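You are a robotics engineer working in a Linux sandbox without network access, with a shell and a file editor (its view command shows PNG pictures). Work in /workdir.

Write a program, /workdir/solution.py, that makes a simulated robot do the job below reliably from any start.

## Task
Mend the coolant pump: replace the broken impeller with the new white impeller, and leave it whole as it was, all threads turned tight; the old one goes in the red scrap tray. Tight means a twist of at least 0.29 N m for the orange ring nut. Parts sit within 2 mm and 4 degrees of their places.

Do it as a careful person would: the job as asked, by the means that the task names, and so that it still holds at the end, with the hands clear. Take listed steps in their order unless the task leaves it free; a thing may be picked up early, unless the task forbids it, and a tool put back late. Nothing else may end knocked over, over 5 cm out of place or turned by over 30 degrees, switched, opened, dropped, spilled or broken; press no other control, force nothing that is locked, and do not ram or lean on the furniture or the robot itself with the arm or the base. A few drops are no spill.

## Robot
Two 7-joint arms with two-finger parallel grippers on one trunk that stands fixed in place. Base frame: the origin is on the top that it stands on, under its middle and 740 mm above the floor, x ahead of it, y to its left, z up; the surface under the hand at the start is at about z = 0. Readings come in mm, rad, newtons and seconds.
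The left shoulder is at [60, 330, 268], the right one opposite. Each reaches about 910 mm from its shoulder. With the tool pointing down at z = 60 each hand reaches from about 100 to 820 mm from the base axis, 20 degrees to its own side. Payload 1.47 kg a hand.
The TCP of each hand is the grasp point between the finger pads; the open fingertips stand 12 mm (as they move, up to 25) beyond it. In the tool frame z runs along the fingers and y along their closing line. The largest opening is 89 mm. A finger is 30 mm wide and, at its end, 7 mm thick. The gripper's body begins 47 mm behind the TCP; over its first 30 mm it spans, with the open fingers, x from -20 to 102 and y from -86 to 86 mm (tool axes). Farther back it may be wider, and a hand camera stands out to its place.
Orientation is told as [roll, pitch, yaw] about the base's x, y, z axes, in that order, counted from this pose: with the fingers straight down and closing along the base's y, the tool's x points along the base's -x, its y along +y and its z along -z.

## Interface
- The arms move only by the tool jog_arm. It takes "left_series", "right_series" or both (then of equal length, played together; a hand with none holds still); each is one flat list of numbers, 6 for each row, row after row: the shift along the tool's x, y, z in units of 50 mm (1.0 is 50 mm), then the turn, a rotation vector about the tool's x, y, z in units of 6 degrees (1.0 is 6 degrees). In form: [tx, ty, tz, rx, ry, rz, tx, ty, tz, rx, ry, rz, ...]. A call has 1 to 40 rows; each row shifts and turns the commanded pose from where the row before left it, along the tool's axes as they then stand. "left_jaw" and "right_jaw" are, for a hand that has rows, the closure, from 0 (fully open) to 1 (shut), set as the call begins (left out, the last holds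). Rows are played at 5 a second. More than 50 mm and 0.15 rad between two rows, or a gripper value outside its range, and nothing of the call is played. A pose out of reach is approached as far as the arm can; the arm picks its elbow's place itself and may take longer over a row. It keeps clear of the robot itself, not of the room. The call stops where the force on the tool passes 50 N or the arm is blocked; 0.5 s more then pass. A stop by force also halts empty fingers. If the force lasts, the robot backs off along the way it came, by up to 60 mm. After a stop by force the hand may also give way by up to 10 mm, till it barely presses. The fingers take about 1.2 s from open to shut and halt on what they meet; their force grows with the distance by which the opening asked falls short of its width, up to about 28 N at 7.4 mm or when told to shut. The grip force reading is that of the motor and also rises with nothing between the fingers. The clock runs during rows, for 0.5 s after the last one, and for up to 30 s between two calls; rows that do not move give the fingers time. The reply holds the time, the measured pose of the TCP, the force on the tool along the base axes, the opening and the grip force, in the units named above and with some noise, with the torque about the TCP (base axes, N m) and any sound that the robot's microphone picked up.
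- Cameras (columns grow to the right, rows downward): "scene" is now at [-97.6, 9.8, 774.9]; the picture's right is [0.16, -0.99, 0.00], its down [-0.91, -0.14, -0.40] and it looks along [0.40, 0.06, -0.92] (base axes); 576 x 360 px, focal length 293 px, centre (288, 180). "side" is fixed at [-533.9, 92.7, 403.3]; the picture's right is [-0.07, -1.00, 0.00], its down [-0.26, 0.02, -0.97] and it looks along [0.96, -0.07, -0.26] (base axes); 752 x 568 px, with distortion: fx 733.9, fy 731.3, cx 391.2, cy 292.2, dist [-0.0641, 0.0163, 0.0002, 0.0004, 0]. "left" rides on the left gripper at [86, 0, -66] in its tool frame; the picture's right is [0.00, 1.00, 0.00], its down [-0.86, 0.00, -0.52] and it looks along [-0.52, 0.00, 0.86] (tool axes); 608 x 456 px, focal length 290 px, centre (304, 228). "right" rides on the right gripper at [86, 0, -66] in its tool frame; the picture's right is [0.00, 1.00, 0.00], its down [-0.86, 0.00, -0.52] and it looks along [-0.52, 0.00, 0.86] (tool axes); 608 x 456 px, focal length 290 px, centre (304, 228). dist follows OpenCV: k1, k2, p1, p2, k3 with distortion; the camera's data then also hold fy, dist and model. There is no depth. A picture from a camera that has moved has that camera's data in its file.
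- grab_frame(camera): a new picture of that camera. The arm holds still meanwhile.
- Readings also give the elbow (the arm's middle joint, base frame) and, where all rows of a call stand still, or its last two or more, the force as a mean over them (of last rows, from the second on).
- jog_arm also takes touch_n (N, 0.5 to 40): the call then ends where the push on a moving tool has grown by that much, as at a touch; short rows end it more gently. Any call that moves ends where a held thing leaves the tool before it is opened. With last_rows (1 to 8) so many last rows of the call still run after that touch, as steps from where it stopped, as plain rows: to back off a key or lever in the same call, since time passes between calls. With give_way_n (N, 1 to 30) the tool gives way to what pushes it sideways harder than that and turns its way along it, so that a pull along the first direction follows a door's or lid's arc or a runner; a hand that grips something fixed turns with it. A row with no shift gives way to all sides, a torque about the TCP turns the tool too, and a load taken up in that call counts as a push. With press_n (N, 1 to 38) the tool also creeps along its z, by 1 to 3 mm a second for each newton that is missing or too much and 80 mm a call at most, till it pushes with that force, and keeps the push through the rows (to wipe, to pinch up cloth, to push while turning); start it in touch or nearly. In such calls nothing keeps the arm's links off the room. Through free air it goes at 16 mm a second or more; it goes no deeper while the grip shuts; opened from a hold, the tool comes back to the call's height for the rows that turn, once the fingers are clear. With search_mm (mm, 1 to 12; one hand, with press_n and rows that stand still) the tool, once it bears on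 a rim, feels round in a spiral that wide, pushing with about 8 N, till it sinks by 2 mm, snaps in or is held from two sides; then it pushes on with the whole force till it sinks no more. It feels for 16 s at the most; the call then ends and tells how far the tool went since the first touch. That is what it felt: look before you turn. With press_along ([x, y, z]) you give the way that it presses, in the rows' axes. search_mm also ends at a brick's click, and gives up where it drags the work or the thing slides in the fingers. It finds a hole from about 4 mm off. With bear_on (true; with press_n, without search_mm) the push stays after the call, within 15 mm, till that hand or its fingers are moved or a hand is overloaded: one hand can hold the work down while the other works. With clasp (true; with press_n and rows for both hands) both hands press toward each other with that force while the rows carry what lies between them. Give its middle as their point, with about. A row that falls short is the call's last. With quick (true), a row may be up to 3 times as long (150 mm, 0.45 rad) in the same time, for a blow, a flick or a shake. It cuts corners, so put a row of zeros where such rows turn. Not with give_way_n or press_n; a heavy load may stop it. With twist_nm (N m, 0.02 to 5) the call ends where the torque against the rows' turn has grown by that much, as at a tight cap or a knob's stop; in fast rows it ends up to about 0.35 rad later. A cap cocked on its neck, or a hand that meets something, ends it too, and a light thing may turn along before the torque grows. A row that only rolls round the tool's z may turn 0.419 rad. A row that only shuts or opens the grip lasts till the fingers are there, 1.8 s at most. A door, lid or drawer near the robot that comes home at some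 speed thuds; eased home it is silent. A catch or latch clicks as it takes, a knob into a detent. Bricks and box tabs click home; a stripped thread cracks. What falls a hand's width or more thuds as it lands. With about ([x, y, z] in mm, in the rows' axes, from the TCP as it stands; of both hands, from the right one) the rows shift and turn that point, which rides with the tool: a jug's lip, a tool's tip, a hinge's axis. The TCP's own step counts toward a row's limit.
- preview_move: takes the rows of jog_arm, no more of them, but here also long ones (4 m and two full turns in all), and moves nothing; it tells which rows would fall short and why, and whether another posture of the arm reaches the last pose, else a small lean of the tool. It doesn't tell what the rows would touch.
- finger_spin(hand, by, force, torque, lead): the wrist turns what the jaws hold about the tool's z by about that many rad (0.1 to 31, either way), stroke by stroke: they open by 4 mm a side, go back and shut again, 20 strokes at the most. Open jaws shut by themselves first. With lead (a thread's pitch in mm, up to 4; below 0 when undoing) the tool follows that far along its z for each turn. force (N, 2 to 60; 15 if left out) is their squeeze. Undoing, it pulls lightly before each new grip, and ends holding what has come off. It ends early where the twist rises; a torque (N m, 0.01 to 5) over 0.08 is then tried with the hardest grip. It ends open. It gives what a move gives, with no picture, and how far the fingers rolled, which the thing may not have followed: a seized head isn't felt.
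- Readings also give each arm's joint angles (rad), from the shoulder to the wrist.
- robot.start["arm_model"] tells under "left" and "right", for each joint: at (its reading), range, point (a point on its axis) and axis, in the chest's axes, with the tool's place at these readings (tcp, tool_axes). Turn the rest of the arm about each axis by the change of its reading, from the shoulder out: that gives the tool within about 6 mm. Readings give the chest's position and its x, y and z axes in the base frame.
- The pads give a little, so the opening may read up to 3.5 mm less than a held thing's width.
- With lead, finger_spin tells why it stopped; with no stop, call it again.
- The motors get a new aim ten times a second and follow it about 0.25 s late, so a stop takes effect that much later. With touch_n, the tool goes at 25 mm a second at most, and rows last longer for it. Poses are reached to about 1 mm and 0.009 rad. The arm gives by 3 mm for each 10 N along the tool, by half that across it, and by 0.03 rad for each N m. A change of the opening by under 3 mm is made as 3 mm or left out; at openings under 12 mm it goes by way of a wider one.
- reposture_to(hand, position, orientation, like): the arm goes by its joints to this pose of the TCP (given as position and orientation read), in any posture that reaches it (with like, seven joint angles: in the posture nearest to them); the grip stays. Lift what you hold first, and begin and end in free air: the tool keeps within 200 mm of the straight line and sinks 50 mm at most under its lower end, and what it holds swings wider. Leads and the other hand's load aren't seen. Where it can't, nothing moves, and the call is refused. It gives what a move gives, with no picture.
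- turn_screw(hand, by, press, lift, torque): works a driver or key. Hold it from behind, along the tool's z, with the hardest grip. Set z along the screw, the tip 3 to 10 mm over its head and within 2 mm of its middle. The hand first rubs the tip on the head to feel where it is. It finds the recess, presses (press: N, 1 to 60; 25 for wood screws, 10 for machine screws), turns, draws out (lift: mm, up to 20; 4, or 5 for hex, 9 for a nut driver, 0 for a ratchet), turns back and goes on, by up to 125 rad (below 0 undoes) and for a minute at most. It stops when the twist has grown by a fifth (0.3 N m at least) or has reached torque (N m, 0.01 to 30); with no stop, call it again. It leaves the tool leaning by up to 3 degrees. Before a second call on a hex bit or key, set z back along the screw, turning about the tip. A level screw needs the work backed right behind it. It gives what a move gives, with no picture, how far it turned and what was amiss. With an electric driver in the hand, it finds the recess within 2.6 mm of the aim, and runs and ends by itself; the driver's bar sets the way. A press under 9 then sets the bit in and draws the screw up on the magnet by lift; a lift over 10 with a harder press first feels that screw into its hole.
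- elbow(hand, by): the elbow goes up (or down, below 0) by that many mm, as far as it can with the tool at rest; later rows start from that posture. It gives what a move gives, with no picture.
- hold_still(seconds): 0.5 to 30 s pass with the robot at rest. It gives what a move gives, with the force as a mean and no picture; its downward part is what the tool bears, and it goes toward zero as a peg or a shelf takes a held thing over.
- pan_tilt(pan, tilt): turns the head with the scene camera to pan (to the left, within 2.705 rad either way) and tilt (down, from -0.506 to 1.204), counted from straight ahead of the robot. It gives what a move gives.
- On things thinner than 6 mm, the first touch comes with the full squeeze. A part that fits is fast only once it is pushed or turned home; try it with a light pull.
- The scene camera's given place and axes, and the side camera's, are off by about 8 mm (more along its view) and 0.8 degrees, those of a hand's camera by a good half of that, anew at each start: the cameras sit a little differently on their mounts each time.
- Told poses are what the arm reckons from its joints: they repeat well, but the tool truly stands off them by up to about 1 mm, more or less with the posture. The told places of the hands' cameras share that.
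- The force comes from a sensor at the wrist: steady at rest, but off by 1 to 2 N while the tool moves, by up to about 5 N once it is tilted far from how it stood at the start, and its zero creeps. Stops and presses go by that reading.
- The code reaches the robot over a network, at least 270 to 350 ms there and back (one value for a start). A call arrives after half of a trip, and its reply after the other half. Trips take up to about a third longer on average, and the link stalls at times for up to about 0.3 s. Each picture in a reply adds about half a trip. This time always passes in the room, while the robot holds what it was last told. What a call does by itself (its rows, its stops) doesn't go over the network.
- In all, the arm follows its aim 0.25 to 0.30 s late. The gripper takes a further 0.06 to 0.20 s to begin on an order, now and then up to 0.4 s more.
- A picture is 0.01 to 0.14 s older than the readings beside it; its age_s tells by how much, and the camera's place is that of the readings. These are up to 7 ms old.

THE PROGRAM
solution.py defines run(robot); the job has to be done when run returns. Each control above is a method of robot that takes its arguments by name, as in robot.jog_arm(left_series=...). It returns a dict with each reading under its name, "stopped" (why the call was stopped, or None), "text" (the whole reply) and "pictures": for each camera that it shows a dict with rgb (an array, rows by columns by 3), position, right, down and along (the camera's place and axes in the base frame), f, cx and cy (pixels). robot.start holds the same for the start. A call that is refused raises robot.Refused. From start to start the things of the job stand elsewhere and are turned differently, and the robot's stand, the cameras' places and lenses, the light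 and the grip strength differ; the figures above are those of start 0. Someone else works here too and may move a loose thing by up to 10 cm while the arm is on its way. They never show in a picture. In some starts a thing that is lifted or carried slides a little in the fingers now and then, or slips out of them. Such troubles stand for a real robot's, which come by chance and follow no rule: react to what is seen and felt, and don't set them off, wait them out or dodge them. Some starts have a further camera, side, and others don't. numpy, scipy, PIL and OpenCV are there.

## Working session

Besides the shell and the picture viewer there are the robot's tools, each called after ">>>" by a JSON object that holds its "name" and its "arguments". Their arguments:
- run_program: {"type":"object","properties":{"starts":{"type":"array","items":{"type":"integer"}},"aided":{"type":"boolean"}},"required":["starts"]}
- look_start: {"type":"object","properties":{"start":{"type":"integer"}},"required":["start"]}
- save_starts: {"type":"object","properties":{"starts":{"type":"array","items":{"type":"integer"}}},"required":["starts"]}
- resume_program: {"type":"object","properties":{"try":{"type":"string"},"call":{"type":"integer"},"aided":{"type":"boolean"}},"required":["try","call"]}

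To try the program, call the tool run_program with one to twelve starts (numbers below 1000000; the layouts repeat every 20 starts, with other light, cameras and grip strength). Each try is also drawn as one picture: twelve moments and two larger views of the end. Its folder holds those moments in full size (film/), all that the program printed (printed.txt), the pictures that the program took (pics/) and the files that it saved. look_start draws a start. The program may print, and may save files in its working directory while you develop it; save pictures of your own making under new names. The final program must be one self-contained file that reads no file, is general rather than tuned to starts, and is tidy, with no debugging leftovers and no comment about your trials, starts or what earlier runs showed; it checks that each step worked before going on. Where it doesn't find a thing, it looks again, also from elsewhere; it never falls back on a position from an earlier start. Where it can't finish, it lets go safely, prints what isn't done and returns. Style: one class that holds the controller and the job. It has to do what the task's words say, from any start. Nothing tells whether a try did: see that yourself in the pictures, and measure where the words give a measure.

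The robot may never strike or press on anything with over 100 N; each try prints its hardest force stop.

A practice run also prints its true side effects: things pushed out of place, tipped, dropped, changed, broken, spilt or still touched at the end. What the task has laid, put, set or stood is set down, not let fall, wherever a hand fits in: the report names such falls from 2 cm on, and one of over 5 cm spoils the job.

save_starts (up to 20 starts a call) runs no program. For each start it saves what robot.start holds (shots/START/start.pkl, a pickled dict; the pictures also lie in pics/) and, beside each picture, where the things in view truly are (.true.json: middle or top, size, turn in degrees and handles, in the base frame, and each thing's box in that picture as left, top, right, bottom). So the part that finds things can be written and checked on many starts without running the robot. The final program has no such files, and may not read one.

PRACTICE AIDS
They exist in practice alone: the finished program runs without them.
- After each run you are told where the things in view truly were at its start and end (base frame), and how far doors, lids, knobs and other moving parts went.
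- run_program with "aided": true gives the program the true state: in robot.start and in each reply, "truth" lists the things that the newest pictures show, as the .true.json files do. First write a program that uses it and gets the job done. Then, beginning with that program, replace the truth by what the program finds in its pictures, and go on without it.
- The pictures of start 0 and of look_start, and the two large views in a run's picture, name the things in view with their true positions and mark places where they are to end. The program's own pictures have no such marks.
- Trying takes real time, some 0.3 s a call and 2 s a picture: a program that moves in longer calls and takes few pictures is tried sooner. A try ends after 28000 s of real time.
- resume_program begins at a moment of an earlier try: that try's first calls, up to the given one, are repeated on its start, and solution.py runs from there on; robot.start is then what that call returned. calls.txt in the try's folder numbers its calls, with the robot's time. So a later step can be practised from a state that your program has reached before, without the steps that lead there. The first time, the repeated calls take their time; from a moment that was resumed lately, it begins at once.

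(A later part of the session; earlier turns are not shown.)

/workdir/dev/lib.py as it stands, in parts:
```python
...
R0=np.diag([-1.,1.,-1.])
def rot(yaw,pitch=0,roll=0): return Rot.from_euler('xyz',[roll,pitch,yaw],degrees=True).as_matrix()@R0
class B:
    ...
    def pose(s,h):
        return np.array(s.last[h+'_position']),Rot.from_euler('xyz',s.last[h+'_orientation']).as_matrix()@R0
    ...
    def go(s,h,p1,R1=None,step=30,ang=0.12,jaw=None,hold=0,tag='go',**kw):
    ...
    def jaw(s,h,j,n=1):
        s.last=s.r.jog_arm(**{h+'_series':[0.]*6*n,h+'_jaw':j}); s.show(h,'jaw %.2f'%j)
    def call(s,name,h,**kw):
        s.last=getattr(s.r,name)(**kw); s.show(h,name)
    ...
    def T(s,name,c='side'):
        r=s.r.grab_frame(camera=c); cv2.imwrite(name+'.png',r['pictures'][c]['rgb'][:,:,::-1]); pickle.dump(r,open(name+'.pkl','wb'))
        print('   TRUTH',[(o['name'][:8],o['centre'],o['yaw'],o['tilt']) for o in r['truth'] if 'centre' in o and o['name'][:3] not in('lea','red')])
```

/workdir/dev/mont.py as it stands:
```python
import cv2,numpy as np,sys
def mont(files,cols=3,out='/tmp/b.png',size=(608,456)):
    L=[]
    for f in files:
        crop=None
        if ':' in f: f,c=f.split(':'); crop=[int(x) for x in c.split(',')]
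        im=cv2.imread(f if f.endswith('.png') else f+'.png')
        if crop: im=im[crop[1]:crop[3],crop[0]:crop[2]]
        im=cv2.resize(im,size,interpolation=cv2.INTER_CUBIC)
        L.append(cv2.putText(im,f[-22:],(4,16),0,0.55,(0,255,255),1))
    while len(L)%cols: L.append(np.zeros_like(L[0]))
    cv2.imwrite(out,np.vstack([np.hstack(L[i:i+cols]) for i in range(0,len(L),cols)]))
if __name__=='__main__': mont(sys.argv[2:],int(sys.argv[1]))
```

```bash
cd /workdir/runs/005_start0; cut -c1-200 printed.txt | sed "s/q \[.*\] stop/stop/; s/'white im'/W/; s/'grey inl'/C/; s/'orange r'/N/; s/'broken i'/B/" | head -c 7000;  python3 /workdir/dev/mont.py 3 c5 i0 i2 i3 i5 h1 w1 w2 w3
```

```text
go t 178.4 p [310.9, -19.8, 199.7] o [-0.007, -0.002, 2.356] F [-0.5, -0.2, -0.2] T [0.02, -0.06, 0.01] w 22.8 27.3 stop None []
go t 180.6 p [308.5, -20.0, 50.5] o [-0.002, 0.0, 2.355] F [0.0, 0.2, -0.3] T [-0.03, 0.0, 0.01] w 22.8 27.7 stop None []
   TRUTH [(W, [103.0, -179.0, 27.0], -156.0, 0), (C, [310.0, -20.0, 35.0], -141.0, 0), (N, [171.0, 160.0, 9.0], 46.0, 0), (B, [226.0, 57.0, 111.0], -135.0, 0)]
go t 183.7 p [310.2, -20.7, 36.6] o [0.0, 0.0, 2.355] F [0.0, -0.1, 0.7] T [-0.03, 0.0, 0.01] w 22.8 28.0 stop stopped in row 9 (left hand): the 
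      ["stopped in row 9 (left hand): the force on the tool changed by as much as was asked; the commanded pose now lies on the row's line, as far along as the tool got"]
jaw 0.50 t 185.1 p [310.2, -20.6, 36.5] o [0.0, 0.0, 2.355] F [-0.2, 0.2, 0.3] T [-0.03, -0.03, 0.01] w 44.4 0.1 stop None []
go t 186.8 p [309.4, -19.6, 90.3] o [0.0, 0.0, 2.355] F [0.0, 0.0, 0.1] T [0.0, 0.0, 0.01] w 44.4 0.1 stop None []
   TRUTH [(W, [103.0, -179.0, 27.0], -156.0, 0), (C, [311.0, -20.0, 21.0], -141.0, 0), (N, [171.0, 160.0, 9.0], 46.0, 0), (B, [226.0, 57.0, 111.0], -135.0, 0)]
go t 188.9 p [310.8, -20.3, 200.2] o [0.007, 0.002, 2.363] F [-0.1, -0.4, 0.5] T [0.06, -0.01, 0.01] w 44.4 0.0 stop None []
go t 191.0 p [225.7, 57.5, 179.8] o [-0.005, 0.0, 2.354] F [-0.7, 0.0, 0.3] T [-0.01, -0.09, 0.01] w 44.4 0.1 stop None []
   TRUTH [(W, [103.0, -179.0, 27.0], -156.0, 0), (C, [311.0, -20.0, 21.0], -141.0, 0), (N, [171.0, 160.0, 9.0], 46.0, 0), (B, [226.0, 57.0, 111.0], -135.0, 0)]
go t 194.0 p [226.5, 57.0, 147.3] o [0.0, -0.005, 2.355] F [0.0, 0.0, -0.1] T [-0.01, 0.0, 0.02] w 30.4 0.0 stop None []
   TRUTH [(W, [103.0, -179.0, 27.0], -156.0, 0), (C, [311.0, -20.0, 21.0], -141.0, 0), (N, [171.0, 160.0, 9.0], 46.0, 0), (B, [226.0, 57.0, 111.0], -135.0, 0)]
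jaw 1.00 t 196.1 p [226.5, 56.9, 147.4] o [0.001, -0.005, 2.355] F [-0.3, -0.2, 0.2] T [-0.01, -0.02, 0.02] w 13.3 27.9 stop None []
   TRUTH [(W, [103.0, -179.0, 27.0], -156.0, 0), (C, [311.0, -20.0, 21.0], -141.0, 0), (N, [171.0, 160.0, 9.0], 46.0, 0), (B, [227.0, 57.0, 111.0], -135.0, 1)]
go t 198.2 p [225.5, 56.8, 149.0] o [0.0, 0.0, 2.354] F [-0.1, 0.1, -0.3] T [-0.01, -0.01, 0.02] w 12.9 27.8 stop None []
go t 199.9 p [226.4, 57.0, 151.1] o [0.0, 0.0, 2.354] F [-0.9, -0.1, -0.5] T [0.0, 0.01, 0.01] w 12.9 27.7 stop None []
go t 201.7 p [226.2, 56.9, 152.8] o [0.0, 0.0, 2.363] F [-0.2, 0.1, -0.2] T [-0.02, 0.01, 0.01] w 12.9 27.4 stop None []
go t 203.3 p [225.5, 56.6, 154.5] o [0.0, 0.0, 2.354] F [0.0, 0.0, -0.4] T [0.0, -0.01, 0.01] w 12.9 27.5 stop None []
go t 206.6 p [226.5, 58.1, 210.5] o [0.0, 0.0, 2.354] F [-0.1, -0.2, -0.5] T [0.02, -0.01, 0.0] w 12.9 27.4 stop None []
   TRUTH [(W, [103.0, -179.0, 27.0], -156.0, 0), (C, [311.0, -20.0, 21.0], -141.0, 0), (N, [171.0, 160.0, 9.0], 46.0, 0), (B, [227.0, 58.0, 174.0], -135.0, 1)]
   TRUTH [(W, [103.0, -179.0, 27.0], -156.0, 0), (C, [311.0, -20.0, 21.0], -141.0, 0), (N, [171.0, 160.0, 9.0], 46.0, 0), (B, [227.0, 58.0, 174.0], -135.0, 1)]
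go t 210.0 p [381.6, 213.0, 208.8] o [0.0, -0.002, 2.356] F [-0.4, 0.1, -0.4] T [-0.01, -0.06, 0.01] w 12.9 27.8 stop None []
go t 212.2 p [381.5, 211.0, 80.2] o [0.0, 0.0, 2.356] F [-0.3, 0.0, -0.1] T [0.0, -0.04, 0.02] w 12.9 28.1 stop None []
   TRUTH [(W, [103.0, -179.0, 27.0], -156.0, 0), (C, [311.0, -20.0, 21.0], -141.0, 0), (N, [171.0, 160.0, 9.0], 46.0, 0), (B, [381.0, 211.0, 43.0], -135.0, 1)]
go t 215.2 p [381.9, 211.1, 67.4] o [0.0, 0.0, 2.356] F [-0.4, 0.2, 0.5] T [-0.03, -0.08, 0.01] w 12.9 27.5 stop stopped in row 9 (left hand): the 
      ["stopped in row 9 (left hand): the force on the tool changed by as much as was asked; the commanded pose now lies on the row's line, as far along as the tool got"]
jaw 0.50 t 216.9 p [381.9, 211.1, 67.3] o [0.0, 0.0, 2.356] F [-0.2, 0.1, 0.4] T [-0.01, -0.03, 0.01] w 44.8 0.0 stop None []
go t 218.5 p [382.1, 212.6, 120.4] o [0.0, 0.0, 2.356] F [0.0, 0.1, 0.2] T [-0.01, 0.0, 0.01] w 44.8 0.0 stop None []
   TRUTH [(W, [103.0, -179.0, 27.0], -156.0, 0), (C, [311.0, -20.0, 21.0], -141.0, 0), (N, [171.0, 160.0, 9.0], 46.0, 0), (B, [382.0, 211.0, 31.0], -135.0, 0)]
go t 220.4 p [381.2, 212.1, 199.9] o [-0.002, 0.006, 2.357] F [-0.2, -0.1, 0.1] T [0.02, -0.03, 0.01] w 44.8 0.1 stop None []
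go t 223.3 p [226.8, 56.9, 170.3] o [0.002, -0.004, 2.36] F [-0.1, 0.1, 0.2] T [-0.02, -0.01, 0.01] w 88.9 0.1 stop None []
   TRUTH [(W, [103.0, -179.0, 27.0], -156.0, 0), (C, [311.0, -20.0, 21.0], -141.0, 0), (N, [171.0, 160.0, 9.0], 46.0, 0), (B, [382.0, 211.0, 31.0], -135.0, 0)]
go t 225.6 p [180.4, 102.8, 139.7] o [0.0, 0.005, 2.354] F [-0.1, 0.2, -0.1] T [-0.03, -0.02, 0.01] w 88.9 0.0 stop None []
   TRUTH [(W, [103.0, -179.0, 27.0], -156.0, 0), (C, [311.0, -20.0, 21.0], -141.0, 0), (N, [171.0, 160.0, 9.0], 46.0, 0), (B, [382.0, 211.0, 31.0], -135.0, 0)]
go t 227.5 p [180.6, 102.9, 220.6] o [0.004, 0.0, 2.357] F [-0.2, 0.1, 0.1] T [-0.01, -0.04, 0.02] w 88.9 0.1 stop None []
go t 230.3 p [111.7, -144.5, 156.7] o [-0.007, 0.004, 3.045] F [-0.2, 0.2, 0.2] T [-0.03, -0.03, 0.01] w 88.9 0.0 stop None []
      ['left hand out of reach, approached as far as the arm can: row 10 (row 10: the arm would meet the other arm; short by 9.0 mm and 0.017 rad)']
   TRUTH [(W, [103.0, -179.0, 27.0], -156.0, 0), (C, [311.0, -20.0, 21.0], -141.0, 0), (N, [171.0, 160.0, 9.0], 46.0, 0), (B, [382.0, 211.0, 31.0], -135.0, 0)]
go t 232.6 p [111.6, -144.7, 155.2] o [-0.005, 0.003, 3.044] F [0.1, 0.1, 0.0] T [-0.02, 0.02, 0.02] w 44.8 0.1 stop None []
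      ['left hand out of reach, approached as far as the arm can: row 1 (row 1: the arm would meet the other arm; short by 12.0 mm and 0.017 rad)']
   TRUTH [(W, [103.0, -179.0, 27.0], -156.0, 0), (C, [311.0, -20.0, 21.0], -141.0, 0), (N, [171.0, 160.0, 9.0], 46.0, 0), (B, [382.0, 211.0, 31.0], -135.0, 0)]
jaw 1.00 t 234.9 p [111.7, -144.7, 155.1] o [-0.005, 0.003, 3.044] F [0.1, 0.5, 0.0] T [-0.07, 0.02, 0.02] w 0.0 22.6 stop None []
go t 236.0 p [111.7, -144.7, 155.1] o [-0.005, 0.003, 3.044] F [0.2, 0.3, 0.2] T [-0.04, 0.03, 0.01] w 0.0 22.5 stop None []
      ['left hand out of reach, approached as far as the arm can: row 1 (row 1: the arm would meet the other arm; short by 22.0 mm and 0.035 rad)']
   TRUTH [(W, [103.0, -179.0, 27.0], -156.0, 0), (C, [311.0, -20.0, 21.0], -141.0, 0), (N, [171.0, 160.0, 9.0], 46.0, 0), (B, [382.0, 211.0, 31.0], -135.0, 0)]
   TRUTH [(W, [103.0, -179.0, 27.0], -156.0, 0), (C, [311.0, -20.0, 21.0], -141.0, 0), (N, [171.0, 160.0, 9.0], 46.0, 0), (B, [382.0, 211.0, 31.0], -135.0, 0)]
go t 239.7 p [225.3, 56.8, 209.3] o [0.004, -0.003, 2.363] F [-0.1, 0.1, -0.2] T [-0.01, -0.01, 0.01] w 0.0 22.6 stop None []
   TRUTH [(W, [103.0, -179.0, 27.0], -156.0, 0), (C, [311.0, -20.0, 21.0], -141.0, 0), (N, [171.0, 160.0, 9.0], 46.0, 0), (B, [382.0, 211.0, 31.0], -135.0, 0)]
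```

View /tmp/b.png

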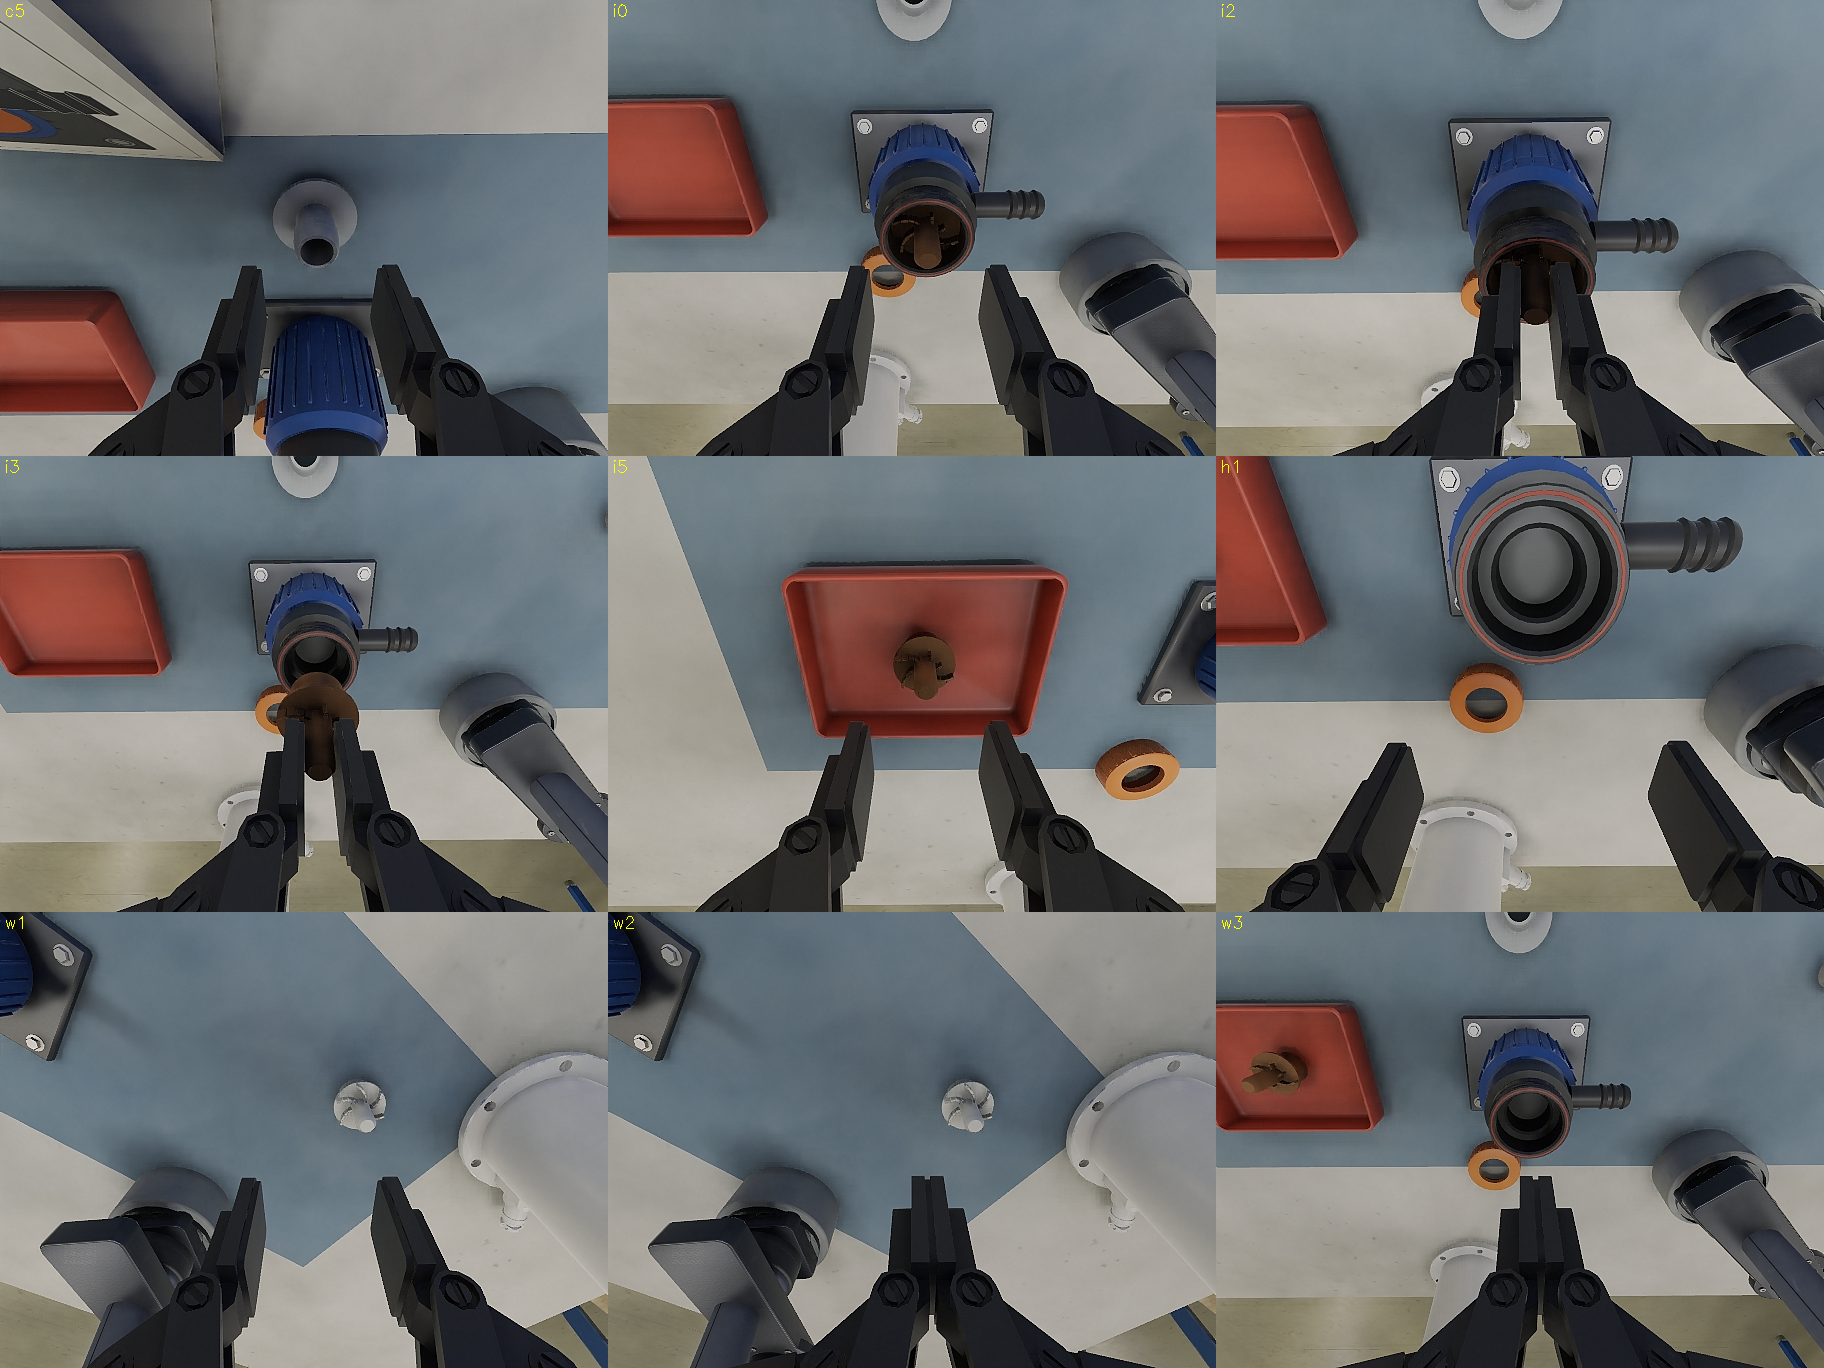

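```bash
cd /workdir; cat >> dev/lib.py <<'EOF'
def fk(model,q,chest=(0,0,268.)):
    R=np.eye(3);t=np.zeros(3);pts=[];axs=[]
    for a,p,d in zip(np.array(model['axis']),np.array(model['point']),np.array(q)-np.array(model['at'])):
        pts.append(R@p+t+chest);axs.append(R@a)
        Q=Rot.from_rotvec(a/np.linalg.norm(a)*d).as_matrix(); t=t+R@(p-Q@p); R=R@Q
    return R@np.array(model['tcp'])+t+chest, R@np.array(model['tool_axes']).T, np.array(pts), np.array(axs)
def orient(R): return [float(x) for x in Rot.from_matrix(R@R0).as_euler('xyz')]
EOF
cat > /tmp/t.py <<'EOF'
import sys; sys.path.insert(0,'/workdir/dev')
from lib import *
np.set_printoptions(precision=2,suppress=True,linewidth=150)
s=pickle.load(open('shots/0/start.pkl','rb'))
for h in('left','right'):
    m=s['arm_model'][h]
    p,R,pts,ax=fk(m,np.zeros(7)); print(h,p,R,pts,ax,sep='\n')
print(fk(s['arm_model']['left'],[1.801, -1.04, -1.237, 3.086, -1.211, 1.058, 0.963])[:3])
print(fk(s['arm_model']['right'],[1.574, -1.318, -0.216, 2.929, -0.208, 1.503, 1.016])[2])
print(fk(s['arm_model']['right'],[1.527, -1.332, -0.351, 3.143, -0.356, 1.344, 1.031])[2])
def proj(c,P):
    d=P-c['position']; z=d@c['along']
    return np.stack([c['cx']+c['f']*(d@c['right'])/z,c['cy']+c['f']*(d@c['down'])/z],-1)
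ims=[]
for i in (0,2,5,8,16,17):
    s=pickle.load(open(f'shots/{i}/start.pkl','rb')); c=s['pictures']['scene']
    X,Y=np.meshgrid(np.arange(900,-300,-2.),np.arange(600,-600,-2.),indexing='ij')
    uv=proj(c,np.stack([X,Y,0*X],-1)).astype(np.float32)
    o=cv2.remap(c['rgb'][:,:,::-1],uv[...,0],uv[...,1],cv2.INTER_LINEAR)
    for k in range(0,600,50):
        o[k,::4]=(0,255,255); o[::4,k]=(0,255,255)
    cv2.circle(o,(300,450),3,(0,0,255),-1)
    ims.append(o)
cv2.imwrite('/tmp/a.png',np.vstack([np.hstack(ims[:3]),np.hstack(ims[3:])]))
EOF
python3 /tmp/t.py
```

```text
left
[ -40.98  330.03 1150.3 ]
[[-1.  0. -0.]
 [-0. -1.  0.]
 [-0.  0.  1.]]
[[  60.    330.    268.  ]
 [  60.    330.    268.  ]
 [  60.02  329.93  561.02]
 [ 112.54  330.02  561.01]
 [  34.97  330.08  903.5 ]
 [  34.97  330.08  903.5 ]
 [ -41.    330.02 1000.5 ]]
[[ 0.  0. -1.]
 [-0.  1.  0.]
 [ 0. -0. -1.]
 [ 0.  1. -0.]
 [ 0. -0. -1.]
 [ 0.  1. -0.]
 [ 0. -0. -1.]]
right
[ -41.05 -330.1  1150.37]
[[-1. -0. -0.]
 [ 0. -1. -0.]
 [-0. -0.  1.]]
[[  60.   -330.    268.  ]
 [  60.   -330.    268.  ]
 [  59.97 -329.99  561.01]
 [ 112.47 -330.05  561.06]
 [  34.91 -330.05  903.56]
 [  34.91 -330.05  903.56]
 [ -41.06 -330.04 1000.57]]
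[[ 0.  0.  1.]
 [ 0.  1.  0.]
 [-0.  0.  1.]
 [ 0.  1.  0.]
 [-0. -0.  1.]
 [-0.  1.  0.]
 [-0. -0.  1.]]
(array([170.3 , 161.16,  40.71]), array([[ 0.71, -0.7 ,  0.  ],
       [-0.7 , -0.71, -0.  ],
       [ 0.  , -0.  , -1.  ]]), array([[ 60.  , 330.  , 268.  ],
       [ 60.  , 330.  , 268.  ],
       [117.59, 576.04, 416.35],
       [163.95, 556.26, 431.11],
       [182.59, 236.38, 287.43],
       [182.59, 236.38, 287.43],
       [169.84, 161.39, 190.51]]))
[[  60.   -330.    268.  ]
 [  60.   -330.    268.  ]
 [  60.89 -613.71  341.26]
 [  72.16 -600.89  390.91]
 [ 102.77 -256.31  451.32]
 [ 102.77 -256.31  451.32]
 [ 105.92 -178.2   356.07]]
[[  60.   -330.    268.  ]
 [  60.   -330.    268.  ]
 [  47.52 -614.43  337.28]
 [  66.11 -603.62  385.17]
 [ 107.89 -255.1   374.47]
 [ 107.89 -255.1   374.47]
 [ 111.47 -180.52  276.47]]
```

View /tmp/a.png

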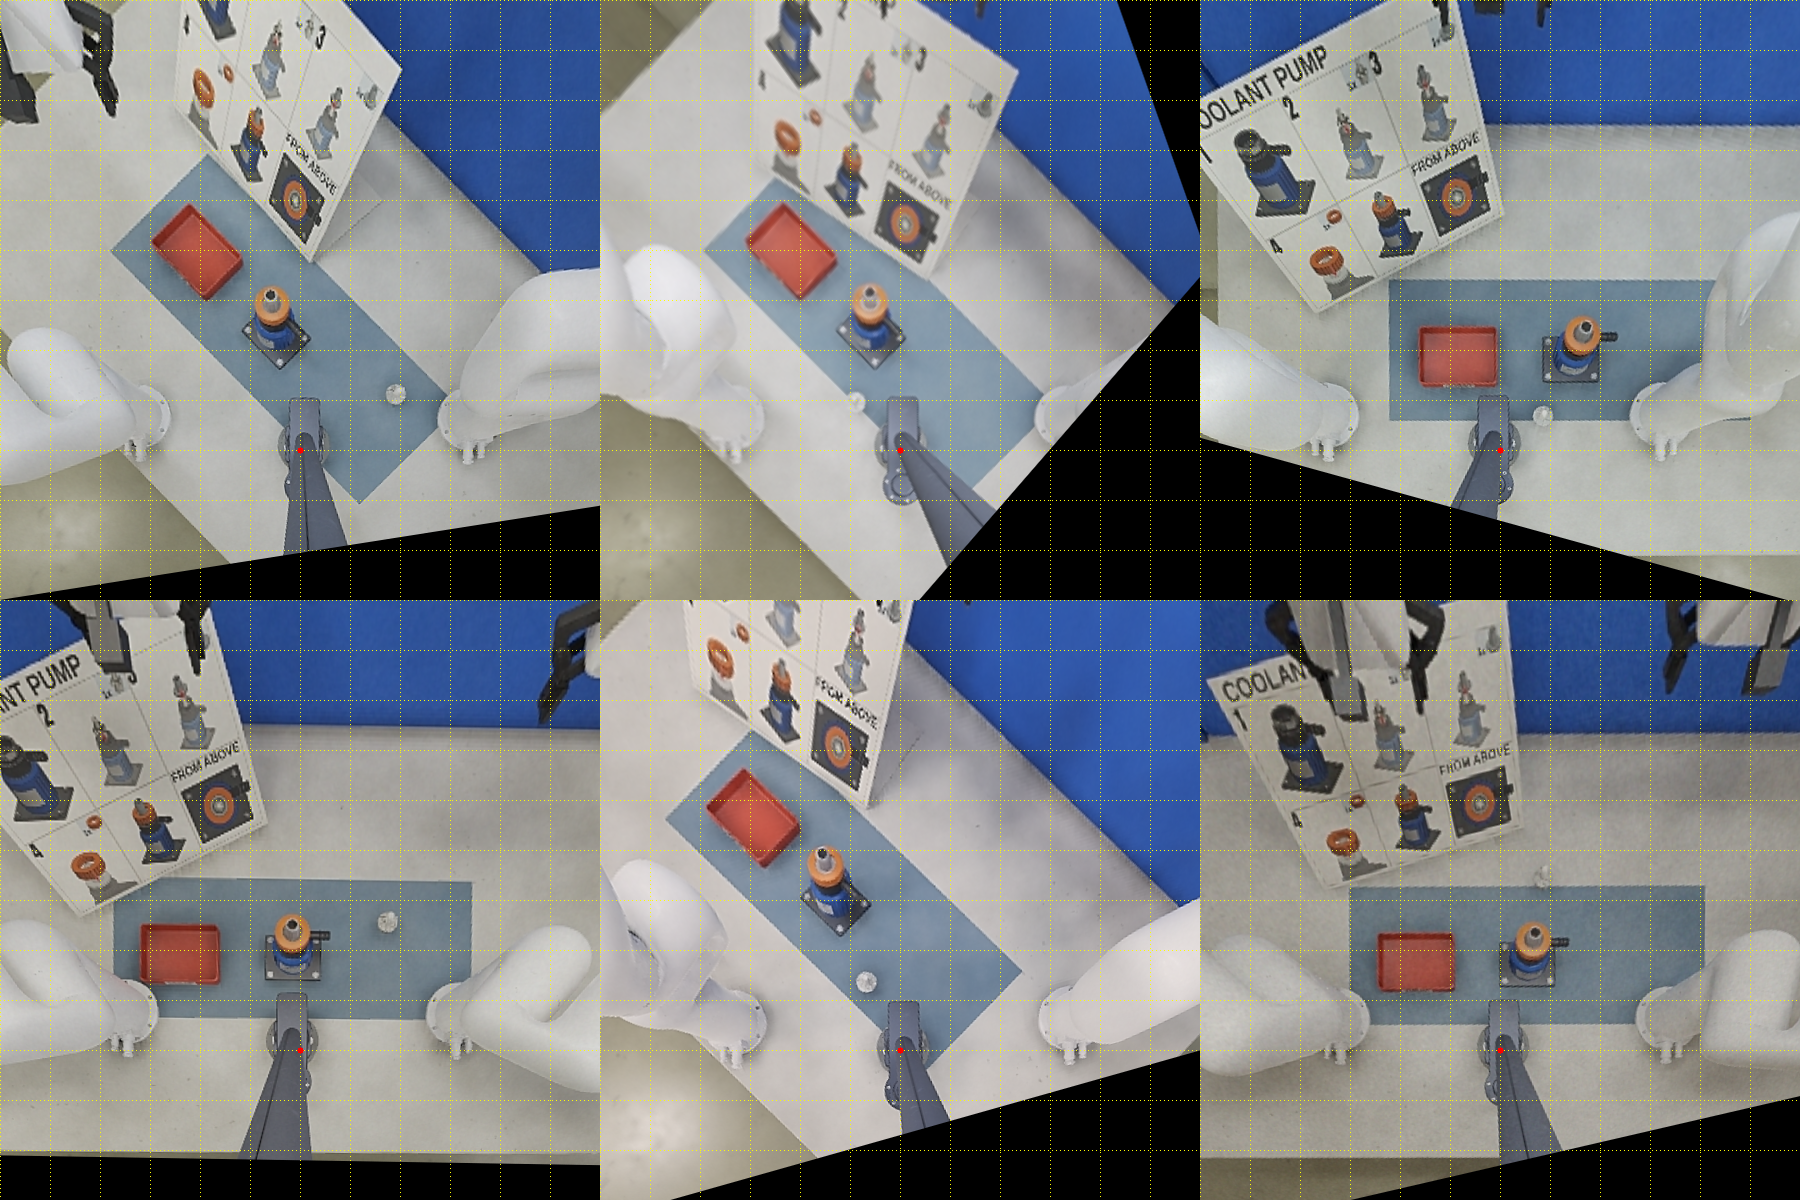

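```bash
cd /workdir; tail -14 runs/005_start0/calls.txt; cat > dev/e5.py <<'EOF'
def run(robot):
    b=B(robot); h='left'; Y=rot(135)
    M=pickle.loads(MODEL)
    b.call('pan_tilt','right',pan=0,tilt=1.15)
    def rep(h,q):
        p,R,_,_=fk(M[h],q)
        try: b.call('reposture_to',h,hand=h,position=[float(x) for x in p],orientation=orient(R),like=[float(x) for x in q])
        except robot.Refused as e: print('REF',e)
    rep('right',[0.8,0.0,0.0,1.0,0,1.6,-2.0]); b.T('k0','scene')
    rep('right',[1.6,0.0,-0.8,0.7,0,1.6,-2.0]); b.T('k1','scene'); b.T('k1s')
    b.go(h,[103,-179,200],rot(180),hold=2)
    b.T('w0',h)
    b.go(h,[103,-179,100],rot(180),hold=2,jaw=0.5,step=15)
    b.go(h,[103,-179,60],rot(180),hold=2,jaw=0.5,step=15)
    b.T('w1',h); b.T('k2','scene'); b.T('k2s')
    b.jaw(h,1.0)
    b.go(h,[103,-179,210],rot(180),hold=2)
    b.T('w2',h)
    b.go(h,[226,57,210],Y,hold=2)
    b.T('w3',h)
EOF
python3 -c "
import pickle
s=pickle.load(open('shots/0/start.pkl','rb')); print('MODEL=',repr(pickle.dumps(s['arm_model'])))" > dev/model0.py
cat dev/lib.py dev/model0.py dev/e5.py > solution.py
cat > dev/pp.sh <<'EOF'
#!/bin/bash
cut -c1-${2:-220} $1/printed.txt | sed "s/'white im'/W/; s/'grey inl'/C/; s/'orange r'/N/; s/'broken i'/B/; s/\.0\([],]\)/\1/g"
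EOF
chmod +x dev/pp.sh
```

```text
83 223.6 s grab_frame
84 225.6 s jog_arm
85 225.9 s grab_frame
86 227.5 s jog_arm
87 230.3 s jog_arm
88 230.6 s grab_frame
89 232.6 s jog_arm
90 232.9 s grab_frame
91 234.9 s jog_arm
92 236.0 s jog_arm
93 236.2 s grab_frame
94 236.7 s grab_frame
95 239.7 s jog_arm
96 240.0 s grab_frame
```

>>> {"name": "resume_program", "arguments": {"try": "runs/005_start0", "call": 86, "aided": true}}

```text
start 0: the program ran to its end; ended at 253 s after 18 calls; force stops 0; side effects: none; picture: runs/006_start0/film.png
truly, at the start (base frame, mm): white impeller middle [103.0, -179.0, 27.0], turned -156.0 degrees; grey inlet cover middle [226.0, 57.0, 135.0], turned -135.0 degrees; orange ring nut middle [226.0, 57.0, 120.0], turned -135.0 degrees; red scrap tray top [382.0, 212.0, 4.0], turned -135.0 degrees; leaflet middle [591.0, 56.0, 133.0], turned -139.0 degrees; red scrap tray middle [382.0, 212.0, 15.0], turned -135.0 degrees
truly, at the end (base frame, mm): white impeller middle [56.0, -225.0, 27.0], turned -150.0 degrees; grey inlet cover middle [311.0, -20.0, 21.0], turned -135.0 degrees; orange ring nut middle [171.0, 160.0, 9.0], turned 46.0 degrees; broken impeller middle [382.0, 212.0, 31.0], turned -139.0 degrees; red scrap tray top [382.0, 212.0, 4.0], turned -135.0 degrees; red scrap tray middle [382.0, 212.0, 15.0], turned -135.0 degrees; leaflet middle [591.0, 56.0, 133.0], turned -139.0 degrees
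 160.0, 9.0], 46.0, 0), ('broken i', [382.0, 212.0, 31.0], -139.0, 0)]
   TRUTH [('white im', [103.0, -179.0, 27.0], -156.0, 0), ('grey inl', [311.0, -20.0, 21.0], -135.0, 0), ('orange r', [171.0, 160.0, 9.0], 46.0, 0), ('broken i', [382.0, 212.0, 31.0], -139.0, 0)]
go t 238.1 p [102.2, -178.8, 199.3] o [-0.005, 0.0, 3.136] F [0.0, 0.1, 0.1] T [-0.02, 0.0, 0.01] w 88.9 0.0 q [2.435, 0.302, -1.038, 1.916, 0.291, 1.093, 1.272] stop None []
   TRUTH [('white im', [103.0, -179.0, 27.0], -156.0, 0), ('grey inl', [311.0, -20.0, 21.0], -135.0, 0), ('orange r', [171.0, 160.0, 9.0], 46.0, 0), ('broken i', [382.0, 212.0, 31.0], -139.0, 0)]
go t 241.2 p [102.5, -178.9, 99.4] o [0.001, -0.002, -3.138] F [0.0, 0.3, 0.1] T [-0.05, 0.0, 0.01] w 44.8 0.0 q [2.327, 0.466, -0.904, 2.033, 0.483, 0.866, 1.154] stop None []
go t 243.1 p [102.8, -179.3, 60.4] o [0.001, -0.002, -3.138] F [0.1, 0.2, 0.4] T [-0.04, 0.02, 0.02] w 44.8 0.1 q [2.279, 0.55, -0.843, 2.046, 0.579, 0.796, 1.091] stop None []
   TRUTH [('white im', [56.0, -225.0, 27.0], -150.0, 0), ('grey inl', [311.0, -20.0, 21.0], -135.0, 0), ('orange r', [171.0, 160.0, 9.0], 46.0, 0), ('broken i', [382.0, 212.0, 31.0], -139.0, 0)]
   TRUTH [('white im', [56.0, -225.0, 27.0], -150.0, 0), ('grey inl', [311.0, -20.0, 21.0], -135.0, 0), ('orange r', [171.0, 160.0, 9.0], 46.0, 0), ('broken i', [382.0, 212.0, 31.0], -139.0, 0)]
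   TRUTH [('white im', [56.0, -225.0, 27.0], -150.0, 0), ('grey inl', [311.0, -20.0, 21.0], -135.0, 0), ('orange r', [171.0, 160.0, 9.0], 46.0, 0), ('broken i', [382.0, 212.0, 31.0], -139.0, 0)]
jaw 1.00 t 246.3 p [102.8, -179.2, 60.4] o [0.001, -0.002, -3.138] F [0.2, -0.1, 0.5] T [0.01, 0.03, 0.02] w 0.0 22.7 q [2.279, 0.55, -0.843, 2.046, 0.579, 0.796, 1.091] stop None []
go t 248.6 p [102.6, -178.8, 210.1] o [0.0, -0.002, 3.138] F [-0.1, 0.0, 0.1] T [0.0, -0.01, 0.0] w 0.0 23.0 q [2.447, 0.283, -1.051, 1.902, 0.276, 1.112, 1.285] stop None []
   TRUTH [('white im', [56.0, -225.0, 27.0], -150.0, 0), ('grey inl', [311.0, -20.0, 21.0], -135.0, 0), ('orange r', [171.0, 160.0, 9.0], 46.0, 0), ('broken i', [382.0, 212.0, 31.0], -139.0, 0)]
go t 252.0 p [226.1, 56.9, 209.3] o [0.0, 0.004, 2.355] F [0.2, 0.2, 0.2] T [-0.02, 0.03, 0.01] w 0.0 23.2 q [2.122, -0.876, -0.904, 2.519, -0.677, 1.323, 0.843] stop None []
   TRUTH [('white im', [56.0, -225.0, 27.0], -150.0, 0), ('grey inl', [311.0, -20.0, 21.0], -135.0, 0), ('orange r', [171.0, 160.0, 9.0], 46.0, 0), ('broken i', [382.0, 212.0, 31.0], -139.0, 0)]
```

```bash
cd /workdir/runs/006_start0; python3 /workdir/dev/mont.py 3 k0 k1 k1s w1 k2 k2s w0 w2 w3
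```

```text
(no output)
```

View /tmp/b.png

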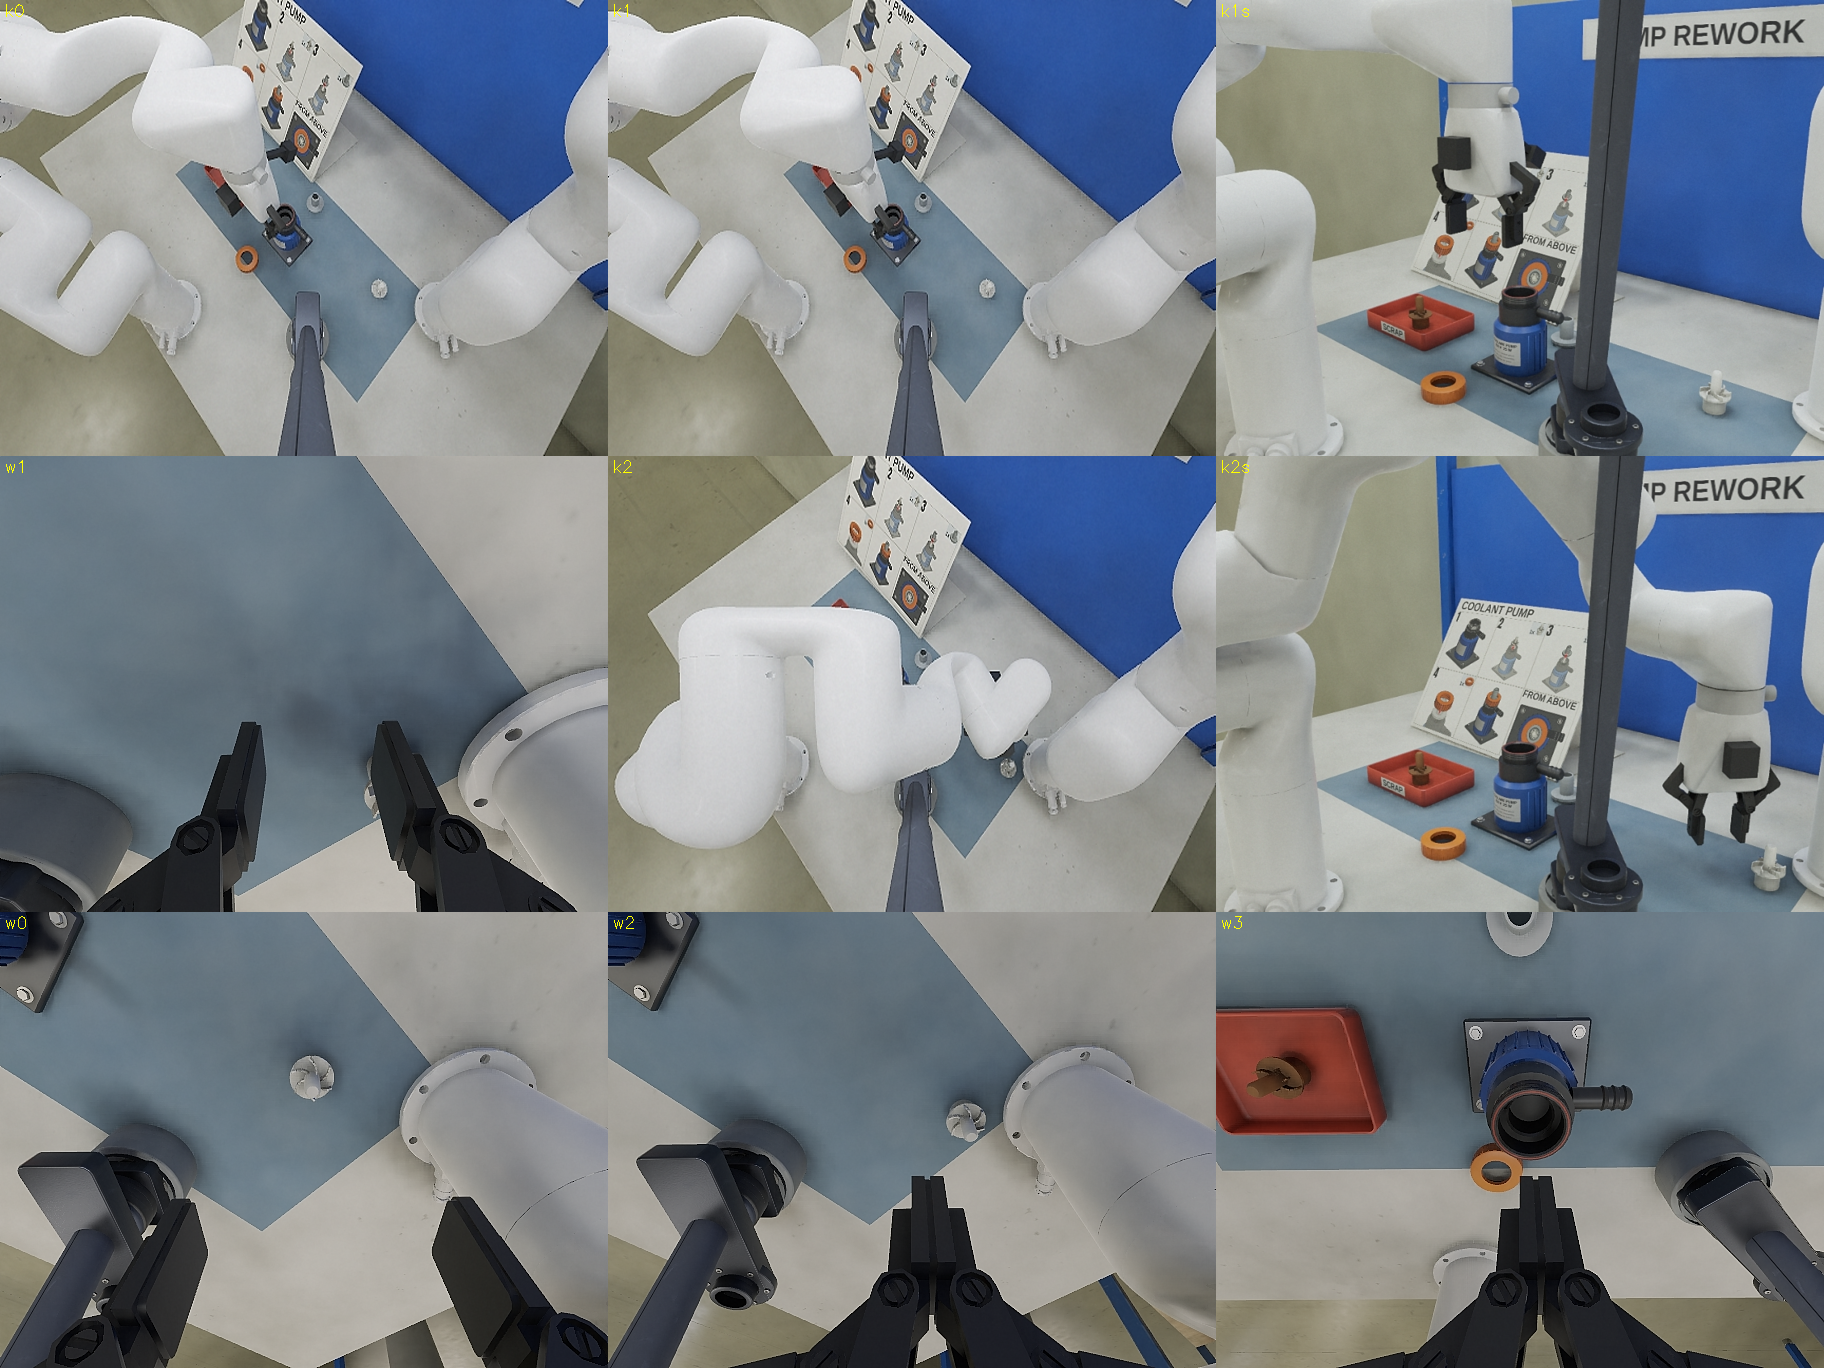

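```bash
cd /workdir; dev/pp.sh runs/006_start0 400| grep -v TRUTH | head -8
```

```text
pan_tilt t 228.9 p [529.2, -64, 342.3] o [0, 0, 0.002] F [0.2, -0.2, -0.4] T [0.03, 0.03, 0.01] w 88.9 0.0 q [0.049, 0.253, 0.559, 1.438, -0.134, 1.489, -2.539] stop None []
reposture_to t 231.5 p [402.9, 22.8, 637.8] o [0.495, -0.216, -0.398] F [0.1, -1, -1.2] T [0.17, -0.02, 0.01] w 88.9 0.1 q [0.672, 0.003, 0.131, 0.997, -0.003, 1.604, -1.998] stop None []
reposture_to t 233.9 p [372.8, -7.6, 763.8] o [0.791, -0.316, -0.475] F [-0.6, -1.7, -1.6] T [0.27, -0.14, 0.03] w 88.9 0.2 q [0.661, 0, 0.141, 0.705, -0.005, 1.599, -1.998] stop None []
go t 238.1 p [102.2, -178.8, 199.3] o [-0.005, 0, 3.136] F [0, 0.1, 0.1] T [-0.02, 0, 0.01] w 88.9 0.0 q [2.435, 0.302, -1.038, 1.916, 0.291, 1.093, 1.272] stop None []
go t 241.2 p [102.5, -178.9, 99.4] o [0.001, -0.002, -3.138] F [0, 0.3, 0.1] T [-0.05, 0, 0.01] w 44.8 0.0 q [2.327, 0.466, -0.904, 2.033, 0.483, 0.866, 1.154] stop None []
go t 243.1 p [102.8, -179.3, 60.4] o [0.001, -0.002, -3.138] F [0.1, 0.2, 0.4] T [-0.04, 0.02, 0.02] w 44.8 0.1 q [2.279, 0.55, -0.843, 2.046, 0.579, 0.796, 1.091] stop None []
jaw 1.00 t 246.3 p [102.8, -179.2, 60.4] o [0.001, -0.002, -3.138] F [0.2, -0.1, 0.5] T [0.01, 0.03, 0.02] w 0.0 22.7 q [2.279, 0.55, -0.843, 2.046, 0.579, 0.796, 1.091] stop None []
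go t 248.6 p [102.6, -178.8, 210.1] o [0, -0.002, 3.138] F [-0.1, 0, 0.1] T [0, -0.01, 0] w 0.0 23.0 q [2.447, 0.283, -1.051, 1.902, 0.276, 1.112, 1.285] stop None []
```

```bash
cd /workdir; tail -2 runs/006_start0/calls.txt; cat >> dev/lib.py <<'EOF'
def tilt(yaw,t): return rot(yaw)@Rot.from_euler('y',t,degrees=True).as_matrix()
EOF
cat > dev/e6.py <<'EOF'
def run(robot):
    b=B(robot); h='left'; Y=rot(135)
    b.go(h,[90,-150,210],rot(200),jaw=0.6)
    p,R=b.pose(h)
    first=True
    for yaw in (180,225,270):
      for t in (0,-10,-20,-30):
        R1=tilt(yaw,t); g=np.array([56,-225,40.])-R1[:,2]*24; a=g-R1[:,2]*80
        rows=b.rows(p,R,a,R1,step=100,ang=0.4)+b.rows(a,R1,g,R1,step=20)
        r=robot.preview_move(left_series=rows)
        if first: print(r); first=False
        print(yaw,t,R1[:,2].round(2),len(rows)//6,r['text'][:300])
EOF
cat dev/lib.py dev/model0.py dev/e6.py > solution.py
```

```text
103 252.0 s jog_arm
104 252.3 s grab_frame
```

>>> {"name": "resume_program", "arguments": {"try": "runs/006_start0", "call": 104, "aided": true}}

```text
start 0: the program ran to its end; ended at 259 s after 13 calls; force stops 0; side effects: none; picture: runs/007_start0/film.png
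truly, at the start (base frame, mm): white impeller middle [103.0, -179.0, 27.0], turned -156.0 degrees; grey inlet cover middle [226.0, 57.0, 135.0], turned -135.0 degrees; orange ring nut middle [226.0, 57.0, 120.0], turned -135.0 degrees; red scrap tray top [382.0, 212.0, 4.0], turned -135.0 degrees; leaflet middle [591.0, 56.0, 133.0], turned -139.0 degrees; red scrap tray middle [382.0, 212.0, 15.0], turned -135.0 degrees
truly, at the end (base frame, mm): white impeller middle [56.0, -225.0, 27.0], turned -150.0 degrees; grey inlet cover middle [311.0, -20.0, 21.0], turned -135.0 degrees; orange ring nut middle [171.0, 160.0, 9.0], turned 46.0 degrees; broken impeller middle [382.0, 212.0, 31.0], turned -139.0 degrees; red scrap tray top [382.0, 212.0, 4.0], turned -135.0 degrees
ller', 'centre': [382.0, 212.0, 31.0], 'size': [38.0, 38.0, 53.0], 'yaw': -139.0, 'tilt': 0, 'foot_top_z': [4.0, 57.0]}, {'name': 'red scrap tray', 'top': [382.0, 212.0, 4.0], 'size': [140.0, 100.0], 'yaw': -135.0}], 'pictures': {}}
180 0 [ 0.  0. -1.] 6 left hand would fall short: row 1, 2, 3, 4, 5, 6 (row 1: the arm would meet the other arm; short by 3.0 mm and 0.017 rad; no clear posture reaches the last pose from here; it does with the tool turned by [-0.524, 0.0, 0.0] rad about the base axes)
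180 -10 [-0.17  0.   -0.98] 7 left hand would fall short: row 2, 3, 4, 5, 6, 7 (row 2: the arm would meet the other arm; short by 32.0 mm and 0.122 rad; no clear posture reaches the last pose from here; it does with the tool turned by [-0.524, 0.0, 0.087] rad about the base axes)
180 -20 [-0.34  0.   -0.94] 6 left hand would fall short: row 2, 3, 4, 5, 6 (row 2: the arm would meet the other arm; short by 22.0 mm and 0.105 rad; no clear posture reaches the last pose from here; it does with the tool turned by [-0.489, 0.0, 0.175] rad about the base axes)
180 -30 [-0.5   0.   -0.87] 7 left hand would fall short: row 4, 5, 6, 7 (row 4: the arm would meet the robot's body; short by 15.0 mm and 0.0 rad; no clear posture reaches the last pose from here; it does with the tool turned by [-0.454, 0.0, 0.262] rad about the base axes)
225 0 [ 0.  0. -1.] 6 left hand would fall short: row 1, 2, 3, 4, 5, 6 (row 1: the arm would meet the other arm; short by 13.0 mm and 0.052 rad; no clear posture reaches the last pose from here; it does with the tool turned by [-0.262, 0.0, 0.0] rad about the base axes)
225 -10 [-0.12 -0.12 -0.98] 7 left hand would fall short: row 2, 3, 4, 5, 6, 7 (row 2: the arm would meet the other arm; short by 24.0 mm and 0.122 rad; another posture of the arm reaches the last pose)
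225 -20 [-0.24 -0.24 -0.94] 6 every row is in reach
225 -30 [-0.35 -0.35 -0.87] 7 every row is in reach
270 0 [ 0.  0. -1.] 8 left hand would fall short: row 2, 3, 4, 5, 6, 7, 8 (row 2: the arm would meet the other arm; short by 10.0 mm and 0.122 rad; no clear posture reaches the last pose from here; it does with the tool turned by [-0.262, 0.0, 0.0] rad about the base axes)
270 -10 [-0.   -0.17 -0.98] 9 left hand would fall short: row 3, 4, 5, 6, 7, 8, 9 (row 3: the arm would meet the other arm; short by 10.0 mm and 0.122 rad; another posture of the arm reaches the last pose)
270 -20 [-0.   -0.34 -0.94] 8 every row is in reach
270 -30 [-0.   -0.5  -0.87] 9 every row is in reach
```

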